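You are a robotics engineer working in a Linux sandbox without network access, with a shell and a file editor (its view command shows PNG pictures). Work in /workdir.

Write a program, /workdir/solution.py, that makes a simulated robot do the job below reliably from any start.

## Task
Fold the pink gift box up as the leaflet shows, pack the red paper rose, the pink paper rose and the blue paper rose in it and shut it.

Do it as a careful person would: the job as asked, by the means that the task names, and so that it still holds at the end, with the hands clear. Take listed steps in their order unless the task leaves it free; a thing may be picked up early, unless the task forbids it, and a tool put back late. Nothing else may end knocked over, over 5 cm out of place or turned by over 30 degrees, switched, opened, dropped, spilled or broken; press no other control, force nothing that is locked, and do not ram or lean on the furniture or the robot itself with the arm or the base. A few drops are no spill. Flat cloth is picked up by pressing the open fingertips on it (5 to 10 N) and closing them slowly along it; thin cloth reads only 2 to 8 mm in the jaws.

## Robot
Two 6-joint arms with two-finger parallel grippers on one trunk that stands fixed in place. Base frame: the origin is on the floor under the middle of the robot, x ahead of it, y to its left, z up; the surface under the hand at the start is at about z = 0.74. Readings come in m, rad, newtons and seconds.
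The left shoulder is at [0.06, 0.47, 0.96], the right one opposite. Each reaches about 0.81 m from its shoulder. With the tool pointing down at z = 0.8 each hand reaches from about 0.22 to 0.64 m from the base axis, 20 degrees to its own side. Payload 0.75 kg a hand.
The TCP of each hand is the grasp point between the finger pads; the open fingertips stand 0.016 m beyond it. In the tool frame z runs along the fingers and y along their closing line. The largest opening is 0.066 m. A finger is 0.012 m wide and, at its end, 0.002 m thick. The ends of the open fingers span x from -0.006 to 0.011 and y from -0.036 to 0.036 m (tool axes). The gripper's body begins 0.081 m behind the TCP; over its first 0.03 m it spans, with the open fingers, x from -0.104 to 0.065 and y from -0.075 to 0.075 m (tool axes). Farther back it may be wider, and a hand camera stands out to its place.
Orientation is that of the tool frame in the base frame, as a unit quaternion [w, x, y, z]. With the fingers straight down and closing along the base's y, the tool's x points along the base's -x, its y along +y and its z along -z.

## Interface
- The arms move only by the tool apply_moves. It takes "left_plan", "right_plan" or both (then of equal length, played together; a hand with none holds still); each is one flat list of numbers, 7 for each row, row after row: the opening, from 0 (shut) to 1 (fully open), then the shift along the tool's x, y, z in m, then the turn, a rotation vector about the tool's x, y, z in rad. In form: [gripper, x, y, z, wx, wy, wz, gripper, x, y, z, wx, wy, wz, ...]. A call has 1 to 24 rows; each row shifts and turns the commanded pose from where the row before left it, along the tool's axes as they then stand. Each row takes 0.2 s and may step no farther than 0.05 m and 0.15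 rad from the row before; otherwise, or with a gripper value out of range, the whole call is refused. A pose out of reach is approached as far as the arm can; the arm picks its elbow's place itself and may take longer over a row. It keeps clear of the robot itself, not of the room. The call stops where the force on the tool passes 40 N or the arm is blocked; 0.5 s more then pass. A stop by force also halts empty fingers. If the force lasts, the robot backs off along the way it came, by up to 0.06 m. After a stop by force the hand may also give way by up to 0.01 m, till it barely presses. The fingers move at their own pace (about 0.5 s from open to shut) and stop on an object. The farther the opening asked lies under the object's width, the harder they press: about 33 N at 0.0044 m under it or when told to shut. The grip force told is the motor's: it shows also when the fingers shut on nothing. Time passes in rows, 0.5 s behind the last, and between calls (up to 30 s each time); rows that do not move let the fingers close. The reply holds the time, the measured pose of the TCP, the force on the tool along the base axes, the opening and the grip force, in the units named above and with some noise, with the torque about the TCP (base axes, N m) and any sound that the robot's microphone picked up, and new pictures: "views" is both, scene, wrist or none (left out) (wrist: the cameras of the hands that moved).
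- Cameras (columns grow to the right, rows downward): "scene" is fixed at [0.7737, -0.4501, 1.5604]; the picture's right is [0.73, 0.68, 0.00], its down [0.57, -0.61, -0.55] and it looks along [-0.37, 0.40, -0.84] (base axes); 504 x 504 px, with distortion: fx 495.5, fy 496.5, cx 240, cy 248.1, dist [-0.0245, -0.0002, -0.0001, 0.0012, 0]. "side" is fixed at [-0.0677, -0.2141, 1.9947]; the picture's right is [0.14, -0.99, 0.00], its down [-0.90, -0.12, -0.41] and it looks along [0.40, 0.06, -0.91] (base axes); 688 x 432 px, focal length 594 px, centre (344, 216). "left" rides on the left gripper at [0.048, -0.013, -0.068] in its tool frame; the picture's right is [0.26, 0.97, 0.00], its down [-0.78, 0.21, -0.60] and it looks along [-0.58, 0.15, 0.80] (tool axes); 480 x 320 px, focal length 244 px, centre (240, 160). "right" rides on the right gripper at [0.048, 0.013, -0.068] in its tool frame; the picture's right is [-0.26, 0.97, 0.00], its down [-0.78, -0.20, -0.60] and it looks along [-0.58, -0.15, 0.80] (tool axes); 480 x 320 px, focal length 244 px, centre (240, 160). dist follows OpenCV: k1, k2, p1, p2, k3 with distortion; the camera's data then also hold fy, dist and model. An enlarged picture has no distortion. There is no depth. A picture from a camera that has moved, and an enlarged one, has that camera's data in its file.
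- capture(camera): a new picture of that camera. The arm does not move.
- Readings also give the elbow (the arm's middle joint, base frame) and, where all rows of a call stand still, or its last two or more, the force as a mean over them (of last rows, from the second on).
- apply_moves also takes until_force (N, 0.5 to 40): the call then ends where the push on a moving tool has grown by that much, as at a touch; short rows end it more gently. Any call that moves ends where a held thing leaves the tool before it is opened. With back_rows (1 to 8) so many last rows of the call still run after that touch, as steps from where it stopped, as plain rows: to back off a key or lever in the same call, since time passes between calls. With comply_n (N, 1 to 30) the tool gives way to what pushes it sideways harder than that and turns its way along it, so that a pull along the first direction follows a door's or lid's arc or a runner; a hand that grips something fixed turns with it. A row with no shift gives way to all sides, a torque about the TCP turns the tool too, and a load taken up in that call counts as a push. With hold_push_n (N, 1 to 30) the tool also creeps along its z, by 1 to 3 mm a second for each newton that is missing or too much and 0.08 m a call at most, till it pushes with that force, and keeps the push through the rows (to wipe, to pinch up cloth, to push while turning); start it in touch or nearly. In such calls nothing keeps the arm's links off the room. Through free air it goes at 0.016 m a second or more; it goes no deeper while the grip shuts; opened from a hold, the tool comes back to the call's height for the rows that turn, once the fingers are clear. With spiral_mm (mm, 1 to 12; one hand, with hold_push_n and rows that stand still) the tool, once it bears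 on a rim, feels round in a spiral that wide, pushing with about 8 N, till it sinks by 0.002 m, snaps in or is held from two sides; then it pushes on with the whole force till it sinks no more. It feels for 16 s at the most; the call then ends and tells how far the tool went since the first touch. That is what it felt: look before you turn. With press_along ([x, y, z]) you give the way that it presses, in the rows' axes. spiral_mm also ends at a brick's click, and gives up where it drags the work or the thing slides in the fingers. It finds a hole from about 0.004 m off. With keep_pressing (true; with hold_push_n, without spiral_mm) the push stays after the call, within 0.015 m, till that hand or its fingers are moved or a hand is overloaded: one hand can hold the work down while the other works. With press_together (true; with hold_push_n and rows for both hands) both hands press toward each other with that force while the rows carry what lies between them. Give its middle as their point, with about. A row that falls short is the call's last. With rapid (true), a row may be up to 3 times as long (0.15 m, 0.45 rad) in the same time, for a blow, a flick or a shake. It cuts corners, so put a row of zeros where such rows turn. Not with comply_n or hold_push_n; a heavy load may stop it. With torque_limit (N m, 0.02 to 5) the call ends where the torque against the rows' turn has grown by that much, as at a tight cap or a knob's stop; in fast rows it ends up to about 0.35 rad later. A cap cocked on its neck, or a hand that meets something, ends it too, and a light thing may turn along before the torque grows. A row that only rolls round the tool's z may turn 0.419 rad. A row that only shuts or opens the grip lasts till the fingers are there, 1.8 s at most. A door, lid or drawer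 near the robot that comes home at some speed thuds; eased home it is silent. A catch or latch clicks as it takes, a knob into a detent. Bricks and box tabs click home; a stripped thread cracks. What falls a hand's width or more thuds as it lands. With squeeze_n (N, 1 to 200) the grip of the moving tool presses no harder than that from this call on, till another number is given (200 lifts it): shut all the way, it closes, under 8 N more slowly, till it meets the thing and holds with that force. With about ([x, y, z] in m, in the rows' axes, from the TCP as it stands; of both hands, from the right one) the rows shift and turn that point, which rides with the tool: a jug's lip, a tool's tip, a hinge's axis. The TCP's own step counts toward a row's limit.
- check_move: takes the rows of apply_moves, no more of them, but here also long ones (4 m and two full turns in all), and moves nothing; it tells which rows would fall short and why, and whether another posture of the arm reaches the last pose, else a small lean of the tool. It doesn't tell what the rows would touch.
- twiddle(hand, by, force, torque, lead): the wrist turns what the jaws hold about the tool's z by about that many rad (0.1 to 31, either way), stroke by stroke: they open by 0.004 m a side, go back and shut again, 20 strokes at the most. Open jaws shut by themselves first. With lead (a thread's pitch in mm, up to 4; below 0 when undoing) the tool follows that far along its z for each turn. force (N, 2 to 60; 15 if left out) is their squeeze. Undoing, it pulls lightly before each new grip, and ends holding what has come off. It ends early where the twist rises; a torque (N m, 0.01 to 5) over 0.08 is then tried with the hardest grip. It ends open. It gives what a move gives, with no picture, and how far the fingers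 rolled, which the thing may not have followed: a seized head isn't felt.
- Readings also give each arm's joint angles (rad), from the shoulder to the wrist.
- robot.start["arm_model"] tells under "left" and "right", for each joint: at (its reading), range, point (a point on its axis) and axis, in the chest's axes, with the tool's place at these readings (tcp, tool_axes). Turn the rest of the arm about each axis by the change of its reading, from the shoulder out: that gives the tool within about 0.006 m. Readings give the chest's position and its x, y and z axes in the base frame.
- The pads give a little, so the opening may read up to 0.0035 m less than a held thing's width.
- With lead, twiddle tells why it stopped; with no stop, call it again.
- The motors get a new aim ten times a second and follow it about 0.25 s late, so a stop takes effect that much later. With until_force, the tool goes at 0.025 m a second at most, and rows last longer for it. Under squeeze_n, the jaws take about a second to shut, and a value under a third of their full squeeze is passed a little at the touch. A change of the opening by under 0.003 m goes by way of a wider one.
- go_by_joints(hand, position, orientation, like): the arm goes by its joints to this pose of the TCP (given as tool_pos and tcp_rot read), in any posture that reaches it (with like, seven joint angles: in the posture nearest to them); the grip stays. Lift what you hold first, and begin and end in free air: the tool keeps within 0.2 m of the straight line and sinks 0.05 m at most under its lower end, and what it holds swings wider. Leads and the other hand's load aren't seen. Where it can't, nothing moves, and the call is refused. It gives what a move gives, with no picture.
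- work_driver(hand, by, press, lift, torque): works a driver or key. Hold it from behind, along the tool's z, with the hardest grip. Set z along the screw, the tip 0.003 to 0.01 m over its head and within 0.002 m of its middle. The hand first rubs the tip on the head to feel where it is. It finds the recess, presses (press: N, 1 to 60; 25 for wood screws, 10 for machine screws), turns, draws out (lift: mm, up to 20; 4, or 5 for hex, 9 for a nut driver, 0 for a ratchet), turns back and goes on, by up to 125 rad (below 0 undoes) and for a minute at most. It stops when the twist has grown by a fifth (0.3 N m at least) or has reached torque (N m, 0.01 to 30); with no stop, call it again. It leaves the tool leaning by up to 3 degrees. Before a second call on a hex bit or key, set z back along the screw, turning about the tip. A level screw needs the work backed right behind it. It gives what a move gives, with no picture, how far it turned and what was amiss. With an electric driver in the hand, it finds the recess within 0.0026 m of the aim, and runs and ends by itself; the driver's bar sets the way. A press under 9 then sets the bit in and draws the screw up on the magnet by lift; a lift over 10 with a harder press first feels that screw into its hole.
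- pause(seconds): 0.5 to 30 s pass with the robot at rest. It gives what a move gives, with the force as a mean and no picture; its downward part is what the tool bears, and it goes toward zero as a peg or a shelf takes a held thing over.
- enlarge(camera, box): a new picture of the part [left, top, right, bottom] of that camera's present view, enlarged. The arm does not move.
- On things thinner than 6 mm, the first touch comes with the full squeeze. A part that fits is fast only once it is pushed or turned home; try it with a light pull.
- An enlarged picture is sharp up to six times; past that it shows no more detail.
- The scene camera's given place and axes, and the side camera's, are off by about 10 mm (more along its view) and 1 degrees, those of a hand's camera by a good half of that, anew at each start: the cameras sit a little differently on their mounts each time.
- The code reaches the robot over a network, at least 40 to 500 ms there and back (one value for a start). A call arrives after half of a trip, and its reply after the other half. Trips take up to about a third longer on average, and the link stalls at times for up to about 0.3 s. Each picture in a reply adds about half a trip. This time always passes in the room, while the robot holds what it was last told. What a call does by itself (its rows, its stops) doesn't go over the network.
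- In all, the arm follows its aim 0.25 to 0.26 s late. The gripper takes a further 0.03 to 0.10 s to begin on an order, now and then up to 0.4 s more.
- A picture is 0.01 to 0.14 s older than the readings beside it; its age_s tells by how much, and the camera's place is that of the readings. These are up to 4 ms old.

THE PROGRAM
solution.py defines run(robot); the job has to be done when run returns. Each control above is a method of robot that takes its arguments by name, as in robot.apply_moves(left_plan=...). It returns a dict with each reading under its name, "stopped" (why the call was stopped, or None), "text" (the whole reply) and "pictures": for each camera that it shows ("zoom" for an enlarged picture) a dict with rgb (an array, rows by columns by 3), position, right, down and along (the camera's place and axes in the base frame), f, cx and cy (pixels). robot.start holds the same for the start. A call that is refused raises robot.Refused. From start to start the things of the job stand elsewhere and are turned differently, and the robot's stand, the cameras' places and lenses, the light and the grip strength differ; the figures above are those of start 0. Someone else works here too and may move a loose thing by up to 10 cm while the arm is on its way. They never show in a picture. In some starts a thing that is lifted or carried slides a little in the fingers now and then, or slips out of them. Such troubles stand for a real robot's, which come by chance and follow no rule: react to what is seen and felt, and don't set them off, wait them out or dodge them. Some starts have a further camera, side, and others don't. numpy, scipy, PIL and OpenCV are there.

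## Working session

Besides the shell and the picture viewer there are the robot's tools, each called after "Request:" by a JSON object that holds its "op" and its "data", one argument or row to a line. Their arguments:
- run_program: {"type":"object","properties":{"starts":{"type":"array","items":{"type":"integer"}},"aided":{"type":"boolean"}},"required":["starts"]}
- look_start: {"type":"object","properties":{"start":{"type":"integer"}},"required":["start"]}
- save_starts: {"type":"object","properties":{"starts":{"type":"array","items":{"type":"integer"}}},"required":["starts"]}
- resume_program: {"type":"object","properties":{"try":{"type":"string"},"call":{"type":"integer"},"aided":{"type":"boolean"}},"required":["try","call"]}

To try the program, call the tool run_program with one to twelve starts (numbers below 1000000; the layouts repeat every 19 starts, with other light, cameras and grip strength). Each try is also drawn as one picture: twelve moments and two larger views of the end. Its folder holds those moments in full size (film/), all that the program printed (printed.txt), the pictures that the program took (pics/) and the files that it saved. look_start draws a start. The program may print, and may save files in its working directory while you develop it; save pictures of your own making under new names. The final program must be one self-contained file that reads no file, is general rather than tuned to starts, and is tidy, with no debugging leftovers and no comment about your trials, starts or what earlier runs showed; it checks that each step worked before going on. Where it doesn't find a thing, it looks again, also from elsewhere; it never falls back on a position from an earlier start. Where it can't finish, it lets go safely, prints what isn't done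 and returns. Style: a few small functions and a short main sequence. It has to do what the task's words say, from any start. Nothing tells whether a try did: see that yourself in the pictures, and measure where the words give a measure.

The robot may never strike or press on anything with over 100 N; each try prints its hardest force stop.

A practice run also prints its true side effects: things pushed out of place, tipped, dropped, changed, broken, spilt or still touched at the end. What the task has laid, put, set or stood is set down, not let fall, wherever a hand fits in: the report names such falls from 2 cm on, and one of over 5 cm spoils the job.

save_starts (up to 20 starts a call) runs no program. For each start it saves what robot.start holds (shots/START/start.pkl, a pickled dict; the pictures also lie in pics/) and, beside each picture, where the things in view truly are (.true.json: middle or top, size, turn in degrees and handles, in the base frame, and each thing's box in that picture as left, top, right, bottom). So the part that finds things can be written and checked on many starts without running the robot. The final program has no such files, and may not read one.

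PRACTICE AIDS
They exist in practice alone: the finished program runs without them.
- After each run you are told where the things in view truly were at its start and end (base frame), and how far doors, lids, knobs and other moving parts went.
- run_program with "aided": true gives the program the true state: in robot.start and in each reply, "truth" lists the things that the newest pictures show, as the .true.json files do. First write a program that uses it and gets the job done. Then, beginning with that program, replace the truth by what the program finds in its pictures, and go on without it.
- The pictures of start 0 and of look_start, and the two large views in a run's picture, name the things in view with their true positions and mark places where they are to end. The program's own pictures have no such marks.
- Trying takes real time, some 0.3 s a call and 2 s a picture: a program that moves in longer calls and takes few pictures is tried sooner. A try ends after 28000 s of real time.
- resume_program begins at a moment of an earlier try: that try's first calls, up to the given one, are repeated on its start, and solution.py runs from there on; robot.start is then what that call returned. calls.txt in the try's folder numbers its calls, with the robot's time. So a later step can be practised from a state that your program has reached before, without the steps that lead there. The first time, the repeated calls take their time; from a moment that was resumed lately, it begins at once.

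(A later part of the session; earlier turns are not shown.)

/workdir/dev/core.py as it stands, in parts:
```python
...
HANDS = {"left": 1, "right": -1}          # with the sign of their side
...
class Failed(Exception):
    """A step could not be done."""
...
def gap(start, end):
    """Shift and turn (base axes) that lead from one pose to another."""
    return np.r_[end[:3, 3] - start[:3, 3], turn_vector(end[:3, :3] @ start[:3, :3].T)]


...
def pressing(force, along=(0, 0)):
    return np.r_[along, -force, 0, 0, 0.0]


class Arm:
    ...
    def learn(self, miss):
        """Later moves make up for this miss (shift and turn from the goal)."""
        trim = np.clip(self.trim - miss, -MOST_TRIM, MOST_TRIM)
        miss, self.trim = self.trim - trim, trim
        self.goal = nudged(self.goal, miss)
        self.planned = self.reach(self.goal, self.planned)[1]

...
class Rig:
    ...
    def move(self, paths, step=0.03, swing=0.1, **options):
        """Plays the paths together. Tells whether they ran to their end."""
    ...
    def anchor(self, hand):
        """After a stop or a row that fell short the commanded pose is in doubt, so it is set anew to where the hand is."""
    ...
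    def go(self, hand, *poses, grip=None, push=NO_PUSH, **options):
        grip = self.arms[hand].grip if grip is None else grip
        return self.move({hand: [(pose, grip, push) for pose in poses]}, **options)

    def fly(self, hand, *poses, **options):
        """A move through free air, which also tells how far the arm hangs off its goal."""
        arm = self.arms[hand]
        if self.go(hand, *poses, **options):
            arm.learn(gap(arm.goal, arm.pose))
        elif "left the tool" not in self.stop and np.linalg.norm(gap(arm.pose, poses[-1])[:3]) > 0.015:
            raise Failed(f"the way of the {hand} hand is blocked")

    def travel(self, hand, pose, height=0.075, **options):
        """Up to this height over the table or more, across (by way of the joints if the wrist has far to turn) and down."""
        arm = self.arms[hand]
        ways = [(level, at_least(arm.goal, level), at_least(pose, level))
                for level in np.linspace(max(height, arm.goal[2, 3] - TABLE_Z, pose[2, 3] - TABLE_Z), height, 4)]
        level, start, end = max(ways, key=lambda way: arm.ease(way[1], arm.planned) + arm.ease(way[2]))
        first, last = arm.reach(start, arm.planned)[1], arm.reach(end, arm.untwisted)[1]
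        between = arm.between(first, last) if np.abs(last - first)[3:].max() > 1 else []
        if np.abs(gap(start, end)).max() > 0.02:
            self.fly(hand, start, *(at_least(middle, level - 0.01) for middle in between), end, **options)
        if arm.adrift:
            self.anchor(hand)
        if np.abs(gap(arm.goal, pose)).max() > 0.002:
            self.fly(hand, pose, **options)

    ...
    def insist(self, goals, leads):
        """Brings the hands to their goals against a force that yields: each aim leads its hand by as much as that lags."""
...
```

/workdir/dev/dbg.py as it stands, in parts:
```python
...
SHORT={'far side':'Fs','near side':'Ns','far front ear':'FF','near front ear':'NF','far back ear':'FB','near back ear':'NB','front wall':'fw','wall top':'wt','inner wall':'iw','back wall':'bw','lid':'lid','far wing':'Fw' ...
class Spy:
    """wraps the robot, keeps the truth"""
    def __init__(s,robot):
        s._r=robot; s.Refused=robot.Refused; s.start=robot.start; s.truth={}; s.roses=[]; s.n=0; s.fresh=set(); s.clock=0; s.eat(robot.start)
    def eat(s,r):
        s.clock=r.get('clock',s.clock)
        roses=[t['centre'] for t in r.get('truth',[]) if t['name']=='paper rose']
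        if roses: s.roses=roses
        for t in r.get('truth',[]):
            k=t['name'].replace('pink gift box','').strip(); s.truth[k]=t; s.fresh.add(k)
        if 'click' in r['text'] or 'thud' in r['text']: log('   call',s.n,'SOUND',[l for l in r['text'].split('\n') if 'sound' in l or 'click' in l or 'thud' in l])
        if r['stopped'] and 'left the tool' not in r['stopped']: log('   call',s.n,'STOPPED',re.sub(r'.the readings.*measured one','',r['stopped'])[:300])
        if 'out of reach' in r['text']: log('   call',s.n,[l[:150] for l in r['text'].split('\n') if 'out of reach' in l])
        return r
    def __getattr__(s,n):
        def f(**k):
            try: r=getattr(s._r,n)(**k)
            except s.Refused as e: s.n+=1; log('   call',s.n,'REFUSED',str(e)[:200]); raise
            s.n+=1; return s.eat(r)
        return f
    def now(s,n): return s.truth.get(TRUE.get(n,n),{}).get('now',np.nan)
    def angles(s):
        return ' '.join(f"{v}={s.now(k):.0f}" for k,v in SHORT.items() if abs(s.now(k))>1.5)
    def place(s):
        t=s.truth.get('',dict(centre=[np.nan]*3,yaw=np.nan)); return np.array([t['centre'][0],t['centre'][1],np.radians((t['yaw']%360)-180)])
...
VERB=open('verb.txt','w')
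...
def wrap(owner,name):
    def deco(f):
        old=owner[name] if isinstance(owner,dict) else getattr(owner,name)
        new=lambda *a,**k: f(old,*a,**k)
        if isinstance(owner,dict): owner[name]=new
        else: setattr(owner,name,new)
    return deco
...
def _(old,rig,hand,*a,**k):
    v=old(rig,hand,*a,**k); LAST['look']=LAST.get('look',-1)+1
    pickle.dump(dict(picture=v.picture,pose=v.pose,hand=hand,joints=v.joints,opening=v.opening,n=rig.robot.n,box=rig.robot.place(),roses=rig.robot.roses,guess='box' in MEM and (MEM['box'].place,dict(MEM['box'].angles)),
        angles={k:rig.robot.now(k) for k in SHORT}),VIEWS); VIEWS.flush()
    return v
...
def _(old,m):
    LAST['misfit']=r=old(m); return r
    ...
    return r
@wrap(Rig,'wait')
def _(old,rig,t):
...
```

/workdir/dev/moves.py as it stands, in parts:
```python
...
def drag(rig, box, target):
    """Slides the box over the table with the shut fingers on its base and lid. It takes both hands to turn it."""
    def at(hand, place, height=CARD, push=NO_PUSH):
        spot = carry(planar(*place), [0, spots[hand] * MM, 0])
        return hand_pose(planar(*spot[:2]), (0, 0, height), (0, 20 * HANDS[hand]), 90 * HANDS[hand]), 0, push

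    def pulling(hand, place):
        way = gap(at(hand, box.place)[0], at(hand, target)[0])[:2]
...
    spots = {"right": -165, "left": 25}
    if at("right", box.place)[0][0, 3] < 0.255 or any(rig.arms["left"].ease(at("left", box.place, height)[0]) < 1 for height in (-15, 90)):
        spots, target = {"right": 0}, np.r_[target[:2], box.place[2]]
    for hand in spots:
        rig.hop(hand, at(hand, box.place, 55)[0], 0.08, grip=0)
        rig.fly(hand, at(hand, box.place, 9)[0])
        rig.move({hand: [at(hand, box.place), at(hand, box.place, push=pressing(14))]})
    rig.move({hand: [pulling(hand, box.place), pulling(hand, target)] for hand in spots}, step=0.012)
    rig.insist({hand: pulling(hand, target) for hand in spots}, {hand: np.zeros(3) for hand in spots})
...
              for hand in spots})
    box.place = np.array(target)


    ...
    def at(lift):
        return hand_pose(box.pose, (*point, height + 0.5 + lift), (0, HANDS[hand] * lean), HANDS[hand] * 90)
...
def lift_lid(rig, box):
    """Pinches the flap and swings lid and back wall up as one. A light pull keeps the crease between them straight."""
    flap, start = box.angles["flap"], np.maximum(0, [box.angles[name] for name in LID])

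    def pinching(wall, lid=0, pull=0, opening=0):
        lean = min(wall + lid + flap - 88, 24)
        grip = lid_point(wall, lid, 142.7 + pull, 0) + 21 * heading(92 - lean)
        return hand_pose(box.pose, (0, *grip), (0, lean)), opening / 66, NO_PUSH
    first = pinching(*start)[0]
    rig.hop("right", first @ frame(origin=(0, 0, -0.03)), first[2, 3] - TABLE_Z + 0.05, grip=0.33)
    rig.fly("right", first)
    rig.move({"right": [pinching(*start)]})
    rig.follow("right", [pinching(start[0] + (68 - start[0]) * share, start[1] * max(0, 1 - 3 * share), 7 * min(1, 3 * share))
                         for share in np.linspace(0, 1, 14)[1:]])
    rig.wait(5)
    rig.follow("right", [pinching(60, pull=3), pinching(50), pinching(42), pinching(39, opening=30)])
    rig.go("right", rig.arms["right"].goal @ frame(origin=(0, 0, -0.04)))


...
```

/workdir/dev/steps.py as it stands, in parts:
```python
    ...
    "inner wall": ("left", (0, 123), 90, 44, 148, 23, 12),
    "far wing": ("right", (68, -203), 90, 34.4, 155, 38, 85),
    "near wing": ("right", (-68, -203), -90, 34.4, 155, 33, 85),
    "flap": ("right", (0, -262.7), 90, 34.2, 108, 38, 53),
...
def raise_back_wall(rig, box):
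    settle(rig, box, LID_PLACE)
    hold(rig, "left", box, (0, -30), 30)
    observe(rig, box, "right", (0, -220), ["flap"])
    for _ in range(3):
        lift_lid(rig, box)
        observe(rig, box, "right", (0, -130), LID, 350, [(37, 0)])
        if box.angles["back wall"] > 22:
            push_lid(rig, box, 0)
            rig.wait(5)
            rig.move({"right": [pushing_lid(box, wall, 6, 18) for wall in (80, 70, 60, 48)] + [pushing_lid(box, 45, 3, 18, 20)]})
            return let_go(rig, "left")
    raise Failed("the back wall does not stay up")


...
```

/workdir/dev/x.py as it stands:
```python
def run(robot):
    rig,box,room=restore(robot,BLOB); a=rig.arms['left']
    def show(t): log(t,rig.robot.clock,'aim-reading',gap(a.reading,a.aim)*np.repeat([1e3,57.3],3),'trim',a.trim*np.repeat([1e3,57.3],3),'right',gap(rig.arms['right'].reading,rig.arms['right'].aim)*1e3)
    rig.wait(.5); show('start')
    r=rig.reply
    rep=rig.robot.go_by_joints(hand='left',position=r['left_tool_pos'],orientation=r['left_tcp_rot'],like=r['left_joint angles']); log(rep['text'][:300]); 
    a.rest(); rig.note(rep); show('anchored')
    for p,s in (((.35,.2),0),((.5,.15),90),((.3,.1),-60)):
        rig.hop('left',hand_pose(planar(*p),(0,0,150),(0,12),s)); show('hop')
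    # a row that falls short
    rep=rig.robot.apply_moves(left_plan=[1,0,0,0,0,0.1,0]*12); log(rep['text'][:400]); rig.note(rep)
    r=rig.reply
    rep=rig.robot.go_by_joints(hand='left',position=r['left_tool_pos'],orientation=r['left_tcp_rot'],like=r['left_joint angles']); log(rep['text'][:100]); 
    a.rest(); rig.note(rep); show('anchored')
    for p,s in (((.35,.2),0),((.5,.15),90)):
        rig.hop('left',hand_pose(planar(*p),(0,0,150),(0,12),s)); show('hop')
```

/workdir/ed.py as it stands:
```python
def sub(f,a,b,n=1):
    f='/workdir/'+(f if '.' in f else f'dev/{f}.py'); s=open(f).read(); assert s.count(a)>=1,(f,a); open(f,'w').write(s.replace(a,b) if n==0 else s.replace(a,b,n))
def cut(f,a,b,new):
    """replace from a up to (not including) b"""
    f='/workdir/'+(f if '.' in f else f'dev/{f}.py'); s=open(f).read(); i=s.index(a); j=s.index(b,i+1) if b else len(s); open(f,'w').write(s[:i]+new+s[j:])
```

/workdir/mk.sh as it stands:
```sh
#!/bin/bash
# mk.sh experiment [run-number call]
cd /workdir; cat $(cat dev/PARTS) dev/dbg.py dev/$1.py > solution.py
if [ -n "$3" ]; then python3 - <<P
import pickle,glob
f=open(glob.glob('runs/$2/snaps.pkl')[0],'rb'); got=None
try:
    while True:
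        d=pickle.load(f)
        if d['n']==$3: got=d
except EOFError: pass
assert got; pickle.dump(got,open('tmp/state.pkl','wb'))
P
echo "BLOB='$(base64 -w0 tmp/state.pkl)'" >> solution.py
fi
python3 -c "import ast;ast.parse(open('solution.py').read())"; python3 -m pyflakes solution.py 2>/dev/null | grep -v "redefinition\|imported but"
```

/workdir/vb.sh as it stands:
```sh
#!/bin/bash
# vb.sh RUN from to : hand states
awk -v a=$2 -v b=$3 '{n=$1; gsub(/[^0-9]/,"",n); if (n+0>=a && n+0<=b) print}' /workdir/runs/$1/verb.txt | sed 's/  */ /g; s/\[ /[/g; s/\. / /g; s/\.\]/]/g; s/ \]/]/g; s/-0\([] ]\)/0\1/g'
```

```bash
cd /workdir && python3 - <<'E'
from ed import *
cut('core','    def fly(self','    def travel(','''    def fly(self, hand, *poses, **options):
        """A move through free air, which also tells how far the arm hangs off its goal."""
        arm = self.arms[hand]
        if self.go(hand, *poses, **options):
            miss = gap(arm.goal, arm.pose)
            arm.adrift |= np.linalg.norm(miss[:3] * [1, 1, 0.6]) > 0.015
            arm.learn(miss)
        elif "left the tool" not in self.stop and np.linalg.norm(gap(arm.pose, poses[-1])[:3]) > 0.015:
            raise Failed(f"the way of the {hand} hand is blocked")

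''')
sub('core','''        if arm.adrift:
            self.anchor(hand)
        if np.abs''','''        if arm.adrift:
            self.anchor(hand)
            self.fly(hand, end, **options)
        if np.abs''')
sub('moves','''        return at(hand, place, push=pressing(14, 5 * way / max(0.015, np.linalg.norm(way))))''','''        return at(hand, place, push=pressing(14, (5.7 + 0.8 * HANDS[hand]) * way / max(0.008, np.linalg.norm(way))))''')
sub('moves','''    rig.move({hand: [pulling(hand, box.place), pulling(hand, target)] for hand in spots}, step=0.012)
    rig.insist({hand: pulling(hand, target) for hand in spots}, {hand: np.zeros(3) for hand in spots})
    rig.move({hand: [at(hand, target, push=pressing(force)) for force in (14, 9, 4)] + [at(hand, target, 6), at(hand, target, 75)]
              for hand in spots})
''','''    end = target + 0.15 * (target - box.place)      # the fingers creep on the card
    rig.move({hand: [pulling(hand, box.place), pulling(hand, end)] for hand in spots}, step=0.012)
    rig.move({hand: [at(hand, end, push=pressing(force)) for force in (9, 3)] + [at(hand, end, 6), at(hand, end, 75)] for hand in spots})
''')
sub('moves','68 - start[0]','72 - start[0]')
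sub('moves','[pinching(60, pull=3), pinching(50), pinching(42), pinching(39, opening=30)]','[pinching(62, pull=3), pinching(52), pinching(44), pinching(42, opening=30)]')
sub('steps','box.angles["back wall"] > 22','box.angles["back wall"] > 19')
sub('dbg',"        if 'out of reach' in r['text']","        extra=[l for l in r['text'].split('\\n') if not re.match(r'(left|right|clock|chest|stopped|heard|picture|truth)',l) and l.strip() and re.sub(r'[-\\d.]+','',l)[:40] not in TEXTS]\n        for l in extra: TEXTS.add(re.sub(r'[-\\d.]+','',l)[:40]); print(s.n,l[:400],file=TEXT,flush=True)\n        if 'out of reach' in r['text']")
sub('dbg',"class Spy:","TEXTS=set(); TEXT=open('texts.txt','w')\nclass Spy:")
sub('dbg',"@wrap(Rig,'wait')","@wrap(Rig,'anchor')\ndef _(old,rig,hand):\n    old(rig,hand); print(f'[{rig.robot.n}] anchor',hand,file=VERB)\n@wrap(Rig,'wait')")
E
./mk.sh full 070_start8 1020
```

```text
(no output)
```

Request:
{"op": "resume_program", "data": {
  "try": "070_start8",
  "call": 1020,
  "aided": true
}}

```text
start 8: the program ran to its end; ended at 2764 s after 328 calls; force stops 4, the hardest at 43 N; side effects: none; picture: runs/073_start8/film.png
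truly, at the start (base frame, m): pink gift box middle [0.371, -0.074, 0.741], turned 170.0 degrees; paper rose middle [0.531, 0.149, 0.753], turned -80.0 degrees; pink gift box inside top [0.371, -0.075, 0.743], turned 170.0 degrees; paper rose middle [0.406, 0.214, 0.754], turned 23.0 degrees; paper rose middle [0.299, 0.179, 0.754], turned -28.0 degrees; glue applicator middle [0.42, 0.325, 0.804], turned -90.0 degrees; fringed pompom middle [0.29, 0.35, 0.751], turned 90.0 degrees; pink gift box back wall middle [0.354, -0.171, 0.741], turned to -0.0 degrees (shut 90.0, open 0.0); pink gift box right back ear middle [0.263, -0.154, 0.741], turned to 0.0 degrees (shut 90.0, open 0.0); pink gift box right side middle [0.279, -0.058, 0.741], turned to 0.0 degrees (shut 90.0, open 0.0); pink gift box left back ear middle [0.446, -0.186, 0.741], turned to 0.0 degrees (shut 90.0, open 0.0); pink gift box left side middle [0.463, -0.09, 0.741], turned to 0.0 degrees (shut 90.0, open 0.0); pink gift box lid middle [0.338, -0.262, 0.741], turned to 0.0 degrees (shut 90.0, open 0.0); pink gift box right lid wing middle [0.255, -0.25, 0.741], turned to 0.0 degrees (shut 90.0, open 0.0); pink gift box front wall middle [0.388, 0.023, 0.741], turned to -0.0 degrees (shut 90.0, open 0.0); dotted tin lid middle [0.375, 0.475, 0.752], turned -90.0 degrees
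truly, at the end (base frame, m): pink gift box middle [0.321, 0.11, 0.741], turned -175.0 degrees; paper rose middle [0.319, 0.058, 0.756], turned -99.0 degrees; pink gift box inside top [0.321, 0.108, 0.743], turned -175.0 degrees; paper rose middle [0.356, 0.099, 0.757], turned 0.0 degrees; paper rose middle [0.312, 0.155, 0.757], turned 4.0 degrees; pink gift box lid flap middle [0.332, -0.026, 0.923], turned to 58.2 degrees (shut 90.0, open 0.0); pink gift box right lid wing middle [0.258, -0.008, 0.849], turned to 70.0 degrees (shut 90.0, open 0.0); pink gift box lid middle [0.331, -0.016, 0.842], turned to 24.4 degrees (shut 90.0, open 0.0); pink gift box left lid wing middle [0.396, 0.004, 0.85], turned to 90.9 degrees (shut 90.0, open 0.0); pink gift box right side middle [0.249, 0.104, 0.763], turned to 88.3 degrees (shut 90.0, open 0.0); pink gift box wall top middle [0.315, 0.183, 0.785], turned to 75.6 degrees (shut 90.0, open 0.0); pink gift box right back ear middle [0.279, 0.032, 0.764], turned to 87.9 degrees (shut 90.0, open 0.0); pink gift box inner wall middle [0.316, 0.179, 0.765], turned to 103.2 degrees (shut 90.0, open 0.0); pink gift box front wall middle [0.315, 0.186, 0.763], turned to 89.5 degrees (shut 90.0, open 0.0); pink gift box back wall middle [0.328, 0.019, 0.758], turned to 48.3 degrees (shut 90.0, open 0.0); pink gift box left back ear middle [0.374, 0.04, 0.763], turned to 87.7 degrees (shut 90.0, open 0.0)
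truly, parts that move: pink gift box back wall turns from 90 (shut) to 0 (open) degrees: -0 at the start, -0.4 to 91.5 on the way, 48.3 at the end; pink gift box right back ear turns from 90 (shut) to 0 (open) degrees: 0 at the start, 0 to 93.3 on the way, 87.9 at the end; pink gift box right side turns from 90 (shut) to 0 (open) degrees: 0 at the start, 0 to 91.7 on the way, 88.3 at the end; pink gift box left back ear turns from 90 (shut) to 0 (open) degrees: 0 at the start, 0 to 110.5 on the way, 87.7 at the end; pink gift box left side turns from 90 (shut) to 0 (open) degrees: 0 at the start, 0 to 89.4 on the way, 89.1 at the end; pink gift box lid turns from 90 (shut) to 0 (open) degrees: 0 at the start, -0.3 to 47.3 on the way, 24.4 at the end; pink gift box right lid wing turns from 90 (shut) to 0 (open) degrees: 0 at the start, 0 to 86.2 on the way, 70 at the end; pink gift box front wall turns from 90 (shut) to 0 (open) degrees: -0 at the start, -0 to 90.8 on the way, 89.5 at the end
```

```bash
cd /workdir; cut -c1-200 runs/073_start8/log.txt; cut -c1-300 runs/073_start8/texts.txt
```

```text
== [1020] 2077s back wall | Fs=89 Ns=92 FF=90 NF=90 FB=86 NB=87 fw=89 wt=92 iw=87 Fw=91 Nw=86 fl=57 [382. -21.  -4.]
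[1041] see#0 r mf0.1 at [305. -50.  -1.] err [-0.7  4.2  0.6] 
[1051] see#1 r mf0.1 at [306. -58.  -1.] err [-1.9  0.6  0.8] fl=58/57
[1063] see#2 r mf0.2 at [309. -58.  -1.] err [2.3 3.1 0. ] bw=27/28 lid=1/-0
== [1069] 2190s pack | Fs=89 Ns=92 FF=90 NF=90 FB=88 NB=88 fw=89 wt=92 iw=87 bw=43 Fw=91 Nw=86 fl=57 [306. -59.  -1.]
[1075] see#3 l mf0.2 at [309. -56.  -0.] err [2.9 3.5 0.8] bw=41/44 lid=1/0
[1079] sight red[532. 151.]e2
[1092] carry l red True [532. 151.] [289. -99.] lean 12
   call 1093 ['left hand out of reach, approached as far as the arm can: row 4 (row 4: the arm is stretched; short by 0.008 m and 0.0 rad)']
[1098] see#5 l mf0.1 at [304. -57.  -0.] err [-1.6  1.6  0.6] bw=42/44 lid=4/0
[1102] sight pink[406. 216.]e2
[1114] carry l pink True [406. 216.] [324. -70.] lean 12
[1118] see#7 l mf0.7 at [307. -57.  -0.] err [0.9 2.3 0.6] bw=41/44 lid=4/0
[1122] sight blue[300. 181.]e2
[1134] carry l blue True [300. 181.] [287. -37.] lean 12
[1138] see#9 l mf0.1 at [304. -57.  -0.] err [-1.6  1.5  0.6] bw=42/44 lid=4/0
== [1138] 2319s shut | Fs=89 Ns=92 FF=90 NF=90 FB=88 NB=88 fw=89 wt=92 iw=87 bw=44 Fw=91 Nw=86 fl=57 [306. -59.  -1.]
[1146] see#10 r mf0.2 at [308. -57.  -1.] err [ 2.3  3.6 -0.1] bw=41/43 lid=2/0
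   call 1152 STOPPED stopped in row 5 (left hand): the force on the tool passed its limit at 42 N 
[1180] see#11 l mf0.2 at [301. -25.   2.] err [0.1 3.2 0.7] bw=44/48 lid=27/23
[1188] see#12 r mf0.2 at [302. -24.   1.] err [0.3 6.1 0.4] bw=45/47 lid=26/23
   call 1194 STOPPED stopped in row 5 (left hand): the force on the tool passed its limit at 41 N 
[1223] see#13 l mf0.2 at [310.  11.   2.] err [-1.4  3.6  0.4] bw=42/48 lid=29/23
[1235] see#15* r mf0.4 at [311.  10.   1.] err [-0.2  3.6  0.2] bw=46/48 lid=26/23
   call 1241 STOPPED stopped in row 5 (left hand): the force on the tool passed its limit at 41 N 
[1270] see#16 l mf0.2 at [314.  48.   3.] err [1.3 3.2 0.4] bw=44/48 lid=29/24
[1278] see#17 r mf0.2 at [313.  51.   3.] err [-0.1  7.5  0.3] bw=44/48 lid=28/24
[1307] see#18 l mf0.2 at [316.  84.   5.] err [-1.2  3.7  0.3] bw=43/49 lid=30/24
[1315] see#19 r mf0.2 at [315.  83.   5.] err [-1.9  3.8 -0.1] bw=45/48 lid=28/24
   call 1321 STOPPED stopped in row 5 (left hand): the force on the tool passed its limit at 43 N 
[1348] see#20 l mf0.2 at [319. 112.   5.] err [-2.1  2.4 -0. ] bw=43/48 lid=30/24
EXC Failed('the lid does not stay shut') [('shut_lid', 1529)]
== [1348] 2764s FAILED | Fs=89 Ns=88 FF=90 NF=91 FB=88 NB=88 fw=90 wt=76 iw=103 bw=48 lid=24 Fw=91 Nw=70 fl=58 [321. 110.   5.]
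0 taken
1021 stops so far: 9, the hardest at 40 N
```

```bash
cd /workdir && ./vb.sh 073_start8 1138 1177 | cut -c1-200; ls runs/062*/; grep -n "top\|150" runs/062*/log.txt | cut -c1-250 | head
```

```text
>[1138] hold [38, 46]
[1139] l:[45.9 73.1 196.1] m[1 0 -1] F[6 -6 -1] op0.0,26N | [306 -59 -1]
[1140] l:[42.4 75.6 73.6] m[-3 3 2] F[1 -1 1] op0.0,26N | [306 -59 -1]
[1141] l:[43.4 75 51.4] m[-2 2 -2] F[-3 3 3] op0.0,26N | [306 -59 -1]
[1142] l:[46 69.4 47.8] m[1 -4 1] F[-3 5 16] op0.0,26N | fw=90 bw=43 [306 -61 -1]
>[1146] push_lid [60]
[1147] r:[-2.3 -226.4 256.3] m[-2 1 2] F[4 1 0] op0.0,26N | [306 -61 -1]
[1148] r:[-0.8 -228.4 95.8] m[-1 -1 -1] F[1 -2 2] op0.0,26N | [306 -61 -1]
[1149] r:[7.4 41.1 141.7] m[7 11 32] F[-10 -18 33] op0.0,26N | FB=94 bw=91 lid=44 Nw=84 [309 -59 -2]
>[1149] tuck_flap []
[1150] l:[44 120.4 68.9] m[4 -3 2] F[4 -3 -4] op0.0,26N | Ns=88 FB=110 fw=89 wt=87 iw=92 Nw=75 [310 -59 -2]
[1151] l:[8.4 70 135.1] m[8 7 -6] F[-4 10 0] op32.0,2N | FB=102 wt=79 iw=100 lid=45 Nw=72 fl=68 [319 -31 -2]
[1152] l:[17.1 62.1 133.4] m[0 0 0] F[-1 1 2] op32.0,2N | FB=96 fl=71 [327 -37 -2]
[1153] r:[2.7 -89.5 99.5] m[3 5 3] F[3 4 -3] op0.0,26N | FB=93 NB=93 fl=68 [327 -37 -2]
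[1154] r:[1.6 -87.8 39.9] m[2 3 3] F[1 0 1] op0.0,25N | FB=92 NB=92 fl=66 [327 -37 -2]
[1155] l:[8.2 52.1 132.3] m[8 -6 26] F[-2 7 17] op32.2,3N r:[0.9 -78.7 36.4] m[1 1 -1] F[-3 -3 2] op0.0,26N | FB=90 NB=90 fl=84 [318 -46 -2]
[1156] l:[7.9 50.6 130.2] m[16 -14 44] F[2 6 26] op33.2,7N r:[0 -79.3 36.6] m[1 0 -1] F[2 3 -4] op0.0,26N | bw=90 lid=46 fl=97 [318 -48 -2]
[1157] l:[-19.8 62.2 103.4] m[-4 -10 17] F[1 -2 0] op31.2,0N r:[0.1 -79.3 36.9] m[1 0 -1] F[2 3 -4] op0.0,25N | FB=88 NB=88 bw=66 lid=25 [301 -38 1]
[1158] l:[-2.2 61.7 97.5] m[-6 -6 9] F[-4 5 1] op31.2,0N r:[0 -79.2 37.1] m[1 0 -1] F[2 2 -4] op0.0,26N | [301 -37 1]
[1159] l:[0.7 52.6 96.1] m[-5 -7 8] F[-3 4 1] op31.2,0N r:[0.1 -79.1 37.3] m[1 0 -1] F[2 1 -1] op0.0,25N | [301 -37 1]
[1160] l:[-0.4 46.9 89.2] m[-6 -6 9] F[-3 3 2] op31.2,0N r:[0 -79.3 37.7] m[1 0 0] F[2 2 -3] op0.0,26N | [301 -37 1]
[1161] l:[2.1 49.8 84] m[-4 -7 11] F[0 -1 2] op24.1,0N r:[0 -79.3 37.7] m[1 0 0] F[1 2 -2] op0.0,26N | [301 -36 1]
[1162] l:[2.3 52.2 70.8] m[-4 -6 9] F[1 -1 2] op24.1,0N r:[-0.1 -79.3 37.8] m[1 0 0] F[2 1 -2] op0.0,26N | [301 -36 1]
[1163] l:[2.1 53.2 59.3] m[-4 -7 10] F[0 0 1] op24.1,0N r:[-0.1 -79.3 37.9] m[1 0 0] F[2 2 -1] op0.0,26N | [301 -36 1]
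[1164] l:[-5.9 58.8 67.8] m[-6 -6 8] F[-3 7 1] op24.1,0N r:[1.6 -78 37.1] m[2 1 0] F[-3 -3 2] op0.0,26N | bw=64 lid=27 [301 -33 2]
[1165] l:[-5 62.7 49.1] m[-5 -3 5] F[-5 7 0] op24.1,0N | [302 -32 2]
[1166] w l:[-4.6 62.1 49] m[-5 -4 5] F[-3 5 1] op24.1,0N | [302 -32 2]
[1167] l:[-4.3 61.4 100.1] m[-4 -5 4] F[1 0 -4] op24.1,0N | [302 -32 2]
[1168] r:[3 -107 37.1] m[3 2 0] F[3 3 -3] op0.0,26N | bw=53 lid=25 [302 -31 2]
[1169] r:[1.9 -108.5 117.8] m[2 1 1] F[1 0 -3] op0.0,26N | bw=50 lid=24 fl=58 [302 -31 2]
[1172] anchor right
[1176] anchor left
calls.txt
film
film.png
log.txt
looks.pkl
pics
printed.txt
snaps.pkl
solution.py
14:[543] top  l:[45.7 71.  48.4] miss[ 0.7 -2.   1.4 -0.1 -0.3 -0.4] F[-3.  4. 17.] op0.0,25N | Ls=89.3 Rs=91.3 LB=87.2 RB=87.4 fw=90.6 wt=89.0 iw=90.0 bw=41.5 Lw=90.3 Rw=90.8 fl=59.9 box=[0.389, 0.017, 0.741],174.0,0
15:MARK top held at call 543
20:[550] 150  l:[45.7 71.7 48.4] miss[ 0.8 -2.3  1.4 -0.1 -0.4 -0.5] F[-1.  5. 17.] op0.0,24N r:[  4.6  29.  103.8] miss[ 4.6 -1.2 -5.4 -0.8  0.1 -0.5] F[-3. -7.  2.] op0.1,27N | Ls=89.3 Rs=91.3 LB=90.0 fw=90.6 wt=89.0 iw=90.0 bw=90.6 lid=60.1 Lw=90.
21:MARK 150 at call 550
```

```bash
cd /workdir && python3 - <<'E'
from ed import *
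sub('steps','34.4, 155, 38, 85)','34.4, 170, 38, 96)')
sub('steps','34.4, 155, 33, 85)','34.4, 170, 33, 96)')
E
echo "def run(robot): play(robot,first='far wing')" > dev/x.py; ./mk.sh x 070_start8 1020
```

```text
(no output)
```

Request:
{"op": "resume_program", "data": {
  "try": "070_start8",
  "call": 1020,
  "aided": true
}}

```text
start 8: the program ran to its end; ended at 2483 s after 194 calls; force stops 0; side effects: none; picture: runs/074_start8/film.png
truly, at the start (base frame, m): pink gift box middle [0.371, -0.074, 0.741], turned 170.0 degrees; paper rose middle [0.531, 0.149, 0.753], turned -80.0 degrees; pink gift box inside top [0.371, -0.075, 0.743], turned 170.0 degrees; paper rose middle [0.406, 0.214, 0.754], turned 23.0 degrees; paper rose middle [0.299, 0.179, 0.754], turned -28.0 degrees; glue applicator middle [0.42, 0.325, 0.804], turned -90.0 degrees; fringed pompom middle [0.29, 0.35, 0.751], turned 90.0 degrees; pink gift box back wall middle [0.354, -0.171, 0.741], turned to -0.0 degrees (shut 90.0, open 0.0); pink gift box right back ear middle [0.263, -0.154, 0.741], turned to 0.0 degrees (shut 90.0, open 0.0); pink gift box right side middle [0.279, -0.058, 0.741], turned to 0.0 degrees (shut 90.0, open 0.0); pink gift box left back ear middle [0.446, -0.186, 0.741], turned to 0.0 degrees (shut 90.0, open 0.0); pink gift box left side middle [0.463, -0.09, 0.741], turned to 0.0 degrees (shut 90.0, open 0.0); pink gift box lid middle [0.338, -0.262, 0.741], turned to 0.0 degrees (shut 90.0, open 0.0); pink gift box right lid wing middle [0.255, -0.25, 0.741], turned to 0.0 degrees (shut 90.0, open 0.0); pink gift box front wall middle [0.388, 0.023, 0.741], turned to -0.0 degrees (shut 90.0, open 0.0); dotted tin lid middle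 [0.375, 0.475, 0.752], turned -90.0 degrees
truly, at the end (base frame, m): pink gift box middle [0.311, -0.052, 0.741], turned 177.0 degrees; paper rose middle [0.291, -0.096, 0.756], turned -97.0 degrees; pink gift box inside top [0.311, -0.054, 0.743], turned 177.0 degrees; paper rose middle [0.333, -0.063, 0.757], turned -6.0 degrees; paper rose middle [0.295, -0.03, 0.757], turned -20.0 degrees; glue applicator middle [0.42, 0.325, 0.804], turned -90.0 degrees; fringed pompom middle [0.29, 0.35, 0.751], turned 90.0 degrees; dotted tin lid middle [0.375, 0.475, 0.752], turned -90.0 degrees; pink gift box wall top middle [0.314, 0.022, 0.784], turned to 91.4 degrees (shut 90.0, open 0.0); pink gift box front wall middle [0.314, 0.025, 0.763], turned to 89.3 degrees (shut 90.0, open 0.0); pink gift box inner wall middle [0.314, 0.018, 0.763], turned to 87.6 degrees (shut 90.0, open 0.0); pink gift box lid flap middle [0.314, 0.013, 0.767], turned to 86.3 degrees (shut 90.0, open 0.0); pink gift box back wall middle [0.307, -0.129, 0.763], turned to 87.1 degrees (shut 90.0, open 0.0); pink gift box left back ear middle [0.355, -0.127, 0.763], turned to 89.3 degrees (shut 90.0, open 0.0); pink gift box right back ear middle [0.261, -0.123, 0.762], turned to 89.4 degrees (shut 90.0, open 0.0); loop petal middle [0.279, 0.6, 0.751], turned -6.0 degrees
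truly, parts that move: pink gift box back wall turns from 90 (shut) to 0 (open) degrees: -0 at the start, -0.4 to 90.6 on the way, 87.1 at the end; pink gift box right back ear turns from 90 (shut) to 0 (open) degrees: 0 at the start, 0 to 90 on the way, 89.4 at the end; pink gift box right side turns from 90 (shut) to 0 (open) degrees: 0 at the start, 0 to 91.7 on the way, 91.6 at the end; pink gift box left back ear turns from 90 (shut) to 0 (open) degrees: 0 at the start, 0 to 90.1 on the way, 89.3 at the end; pink gift box left side turns from 90 (shut) to 0 (open) degrees: 0 at the start, 0 to 89.4 on the way, 89.3 at the end; pink gift box lid turns from 90 (shut) to 0 (open) degrees: 0 at the start, -0.3 to 93.1 on the way, 93.1 at the end; pink gift box right lid wing turns from 90 (shut) to 0 (open) degrees: 0 at the start, 0 to 169.8 on the way, 100.6 at the end; pink gift box front wall turns from 90 (shut) to 0 (open) degrees: -0 at the start, -0 to 90.6 on the way, 89.3 at the end
```

```bash
cd /workdir; cut -c1-200 runs/074_start8/log.txt; sed -n '/push_lid \[60/,$p' runs/074_start8/verb.txt | cut -c1-190
```

```text
== [1020] 2077s far wing | Fs=89 Ns=92 FF=90 NF=90 FB=86 NB=87 fw=89 wt=92 iw=87 Fw=91 Nw=86 fl=57 [382. -21.  -4.]
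[1027] see#0 r mf0.1 at [379. -18.  -3.] err [-2.7  3.3  0.9] Fw=93/91
[1040] see#1 r mf0.1 at [378. -20.  -4.] err [-2.6  2.2  0.9] Fw=104/101
== [1040] 2117s near wing | Fs=89 Ns=92 FF=90 NF=90 FB=86 NB=87 fw=89 wt=92 iw=87 Fw=101 Nw=86 fl=57 [381. -22.  -5.]
[1044] see#2 r mf0.1 at [380. -20.  -4.] err [-1.3  1.8  0.7] Nw=88/86
[1057] see#3 r mf0.1 at [381. -21.  -4.] err [0.3 1.5 0.6] Nw=103/101
== [1057] 2155s flap | Fs=89 Ns=92 FF=90 NF=90 FB=86 NB=87 fw=89 wt=92 iw=87 Fw=101 Nw=101 fl=57 [381. -22.  -5.]
[1061] see#4 r mf0.1 at [380. -19.  -4.] err [-0.5  3.5  0.6] fl=58/57
== [1061] 2161s back wall | Fs=89 Ns=92 FF=90 NF=90 FB=86 NB=87 fw=89 wt=92 iw=87 Fw=101 Nw=101 fl=57 [381. -22.  -5.]
[1079] see#5 r mf0.1 at [310. -51.  -3.] err [1.2 2.3 0.3] 
[1089] see#6 r mf0.1 at [313. -54.  -3.] err [2.4 2.2 0.3] fl=57/57
[1101] see#7 r mf0.2 at [312. -56.  -3.] err [ 2.   2.5 -0.3] bw=27/28 lid=2/-0
== [1107] 2271s pack | Fs=89 Ns=92 FF=90 NF=90 FB=88 NB=88 fw=89 wt=92 iw=88 bw=43 Fw=101 Nw=101 fl=57 [309. -56.  -3.]
[1113] see#8 l mf0.1 at [311. -54.  -2.] err [0.6 2.3 0.5] bw=30/44 lid=2/0
[1117] sight red[532. 151.]e2
[1130] carry l red True [532. 151.] [289. -97.] lean 12
[1134] see#10 l mf0.2 at [310. -54.  -3.] err [-0.2  2.5  0.2] bw=35/44 lid=2/0
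[1138] sight pink[406. 216.]e2
[1150] carry l pink True [406. 216.] [329. -66.] lean 12
[1154] see#12 l mf0.1 at [312. -54.  -3.] err [1.6 2.2 0.3] bw=35/44 lid=2/0
[1158] sight blue[299. 180.]e2
[1170] carry l blue True [299. 180.] [293. -33.] lean 12
[1174] see#14 l mf1.0 at [313. -53.  -2.] err [2.9 3.3 0.6] bw=36/44 lid=2/0
== [1174] 2396s shut | Fs=89 Ns=92 FF=90 NF=90 FB=88 NB=88 fw=89 wt=92 iw=88 bw=44 Fw=101 Nw=101 fl=57 [310. -56.  -3.]
[1182] see#15 r mf0.2 at [312. -55.  -3.] err [ 1.9  2.  -0.3] bw=43/44 lid=1/0
[1212] see#16 l mf0.3 at [308. -49.  -2.] err [-2.7  3.   0.8] bw=86/87 lid=93/93 fl=57/86
== [1212] 2474s end | Fs=89 Ns=92 FF=90 NF=90 FB=89 NB=89 fw=89 wt=91 iw=88 bw=87 lid=93 Fw=101 Nw=101 fl=86 [311. -52.  -3.]
== [1214] 2483s DONE | Fs=89 Ns=92 FF=90 NF=90 FB=89 NB=89 fw=89 wt=91 iw=88 bw=87 lid=93 Fw=101 Nw=101 fl=86 [311. -52.  -3.]
>[1182] push_lid [60]
[1183]   r:[   0.3 -222.   256.3] m[0. 2. 2.] F[4. 1. 1.] op0.1,26N | fw=90 [310. -58.  -4.]
[1184]   r:[  -3.6 -226.2  100.7] m[-4. -2.  1.] F[1. 0. 3.] op0.1,25N |  [310. -58.  -4.]
[1185]   r:[  3.2  29.2 101. ] m[ 3. -1. -8.] F[-3. -4.  2.] op0.1,26N | FB=90 bw=91 lid=61 [310. -58.  -4.]
>[1185] tuck_flap []
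[1186]   l:[ 47.4 126.5  64.1] m[ 3.  1. -3.] F[ 4. -4. -4.] op0.0,23N | fw=89 [310. -56.  -4.]
[1187]   l:[ -0.4  61.1 137.5] m[-0. -2. -3.] F[-3.  3.  1.] op30.9,0N |  [310. -55.  -4.]
[1188]   l:[  2.9  59.1 104.8] m[ 3.  1. -2.] F[ 2. -1.  2.] op30.9,0N | lid=65 [310. -56.  -4.]
[1189]   r:[  1.4 -92.2  94.2] m[ 1.  2. -3.] F[ 4.  4. -3.] op0.1,26N | NB=90 [310. -56.  -4.]
[1190]   r:[  0.8 -92.3  34. ] m[ 1. -1. -3.] F[ 0. -1.  2.] op0.1,26N |  [310. -56.  -4.]
[1191]   l:[  2.7  59.7 103.6] m[ 3.  1. -3.] F[-0.  0.  2.] op30.9,0N r:[ -0.2 -78.3  35.1] m[-0.  1. -2.] F[-2. -3.  2.] op0.1,25N |  [310. -56.  -4.]
[1192]   l:[  1.3  59.5 104.2] m[ 4.  2. -5.] F[ 5. -3. -2.] op30.9,0N r:[  1.1 -78.   37.7] m[ 1.  2. -1.] F[ 1.  2. -4.] op0.1,26N | fl=60 [310. -55.  -3.]
[1193]   l:[ 1.3 55.6 96.3] m[ 4.  4. -3.] F[-4.  6.  3.] op31.1,0N r:[  1.7 -78.5  38.3] m[ 1.  2. -1.] F[ 1.  1. -1.] op0.1,26N | lid=67 fl=78 [310. -56.  -3.]
[1194]   l:[ 1.4 53.2 96.7] m[ 5.  5. -3.] F[-3.  6.  2.] op31.1,0N r:[  0.5 -80.3  36.8] m[ 2.  0. -1.] F[ 3.  1. -2.] op0.1,25N | bw=88 lid=69 fl=80 [310. -56.  -3.]
[1195]   l:[ 1.6 48.7 88.4] m[ 6.  7. -4.] F[-4.  7.  4.] op31.5,1N r:[  0.  -80.6  36.5] m[ 1.  0. -1.] F[ 2. -2. -0.] op0.1,26N | lid=71 fl=96 [310. -56.  -3.]
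[1196]   l:[ 2.4 50.3 82.5] m[ 6.  5. -3.] F[1. 2. 4.] op24.3,1N r:[  0.1 -80.9  36.5] m[ 2. -0. -1.] F[ 3.  0. -0.] op0.1,26N | bw=86 lid=74 fl=101 [311. -56.  -3.]
[1197]   l:[ 2.8 54.  69.3] m[ 7.  6. -4.] F[1. 4. 3.] op24.4,0N r:[ -0.  -81.1  36.4] m[ 1. -0. -1.] F[ 3. -0.  0.] op0.1,25N | lid=80 fl=96 [311. -56.  -4.]
[1198]   l:[ 2.  53.9 68.9] m[ 9.  8. -5.] F[ 2.  2. -2.] op24.4,1N r:[  0.2 -81.2  36.4] m[ 2. -2. -2.] F[-1. -6.  0.] op0.1,26N |  [310. -56.  -3.]
[1199]   l:[ 1.2 53.7 59.7] m[ 8.  6. -2.] F[1. 3. 2.] op24.0,1N r:[  0.7 -80.7  36.6] m[ 2. -2. -1.] F[-2. -5.  1.] op0.1,25N | lid=84 fl=100 [310. -56.  -3.]
[1200]   l:[-0.3 66.4 58.2] m[-0.  1. -2.] F[-5.  5.  1.] op23.9,0N r:[  0.7 -79.   35.4] m[ 1.  0. -2.] F[-3. -2.  3.] op0.1,26N | lid=87 fl=90 [310. -52.  -2.]
[1201]   l:[ 0.7 68.3 44.9] m[1. 2. 1.] F[-3.  6. 10.] op23.9,0N | lid=93 fl=86 [311. -52.  -3.]
[1202] w  l:[ 0.7 68.1 45. ] m[1. 2. 1.] F[-4.  5.  9.] op24.1,1N |  [311. -52.  -3.]
[1203]   l:[ 0.6 68.3 89.7] m[ 1.  2. -6.] F[ 1. -1. -4.] op23.6,0N |  [311. -52.  -3.]
[1204]   r:[  -0.1 -108.    37.6] m[-0.  1.  1.] F[ 2.  4. -3.] op0.1,26N |  [311. -52.  -3.]
[1205]   r:[   0.7 -106.6  116.5] m[ 1.  3. -0.] F[ 0.  0. -3.] op0.1,26N |  [311. -52.  -3.]
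```

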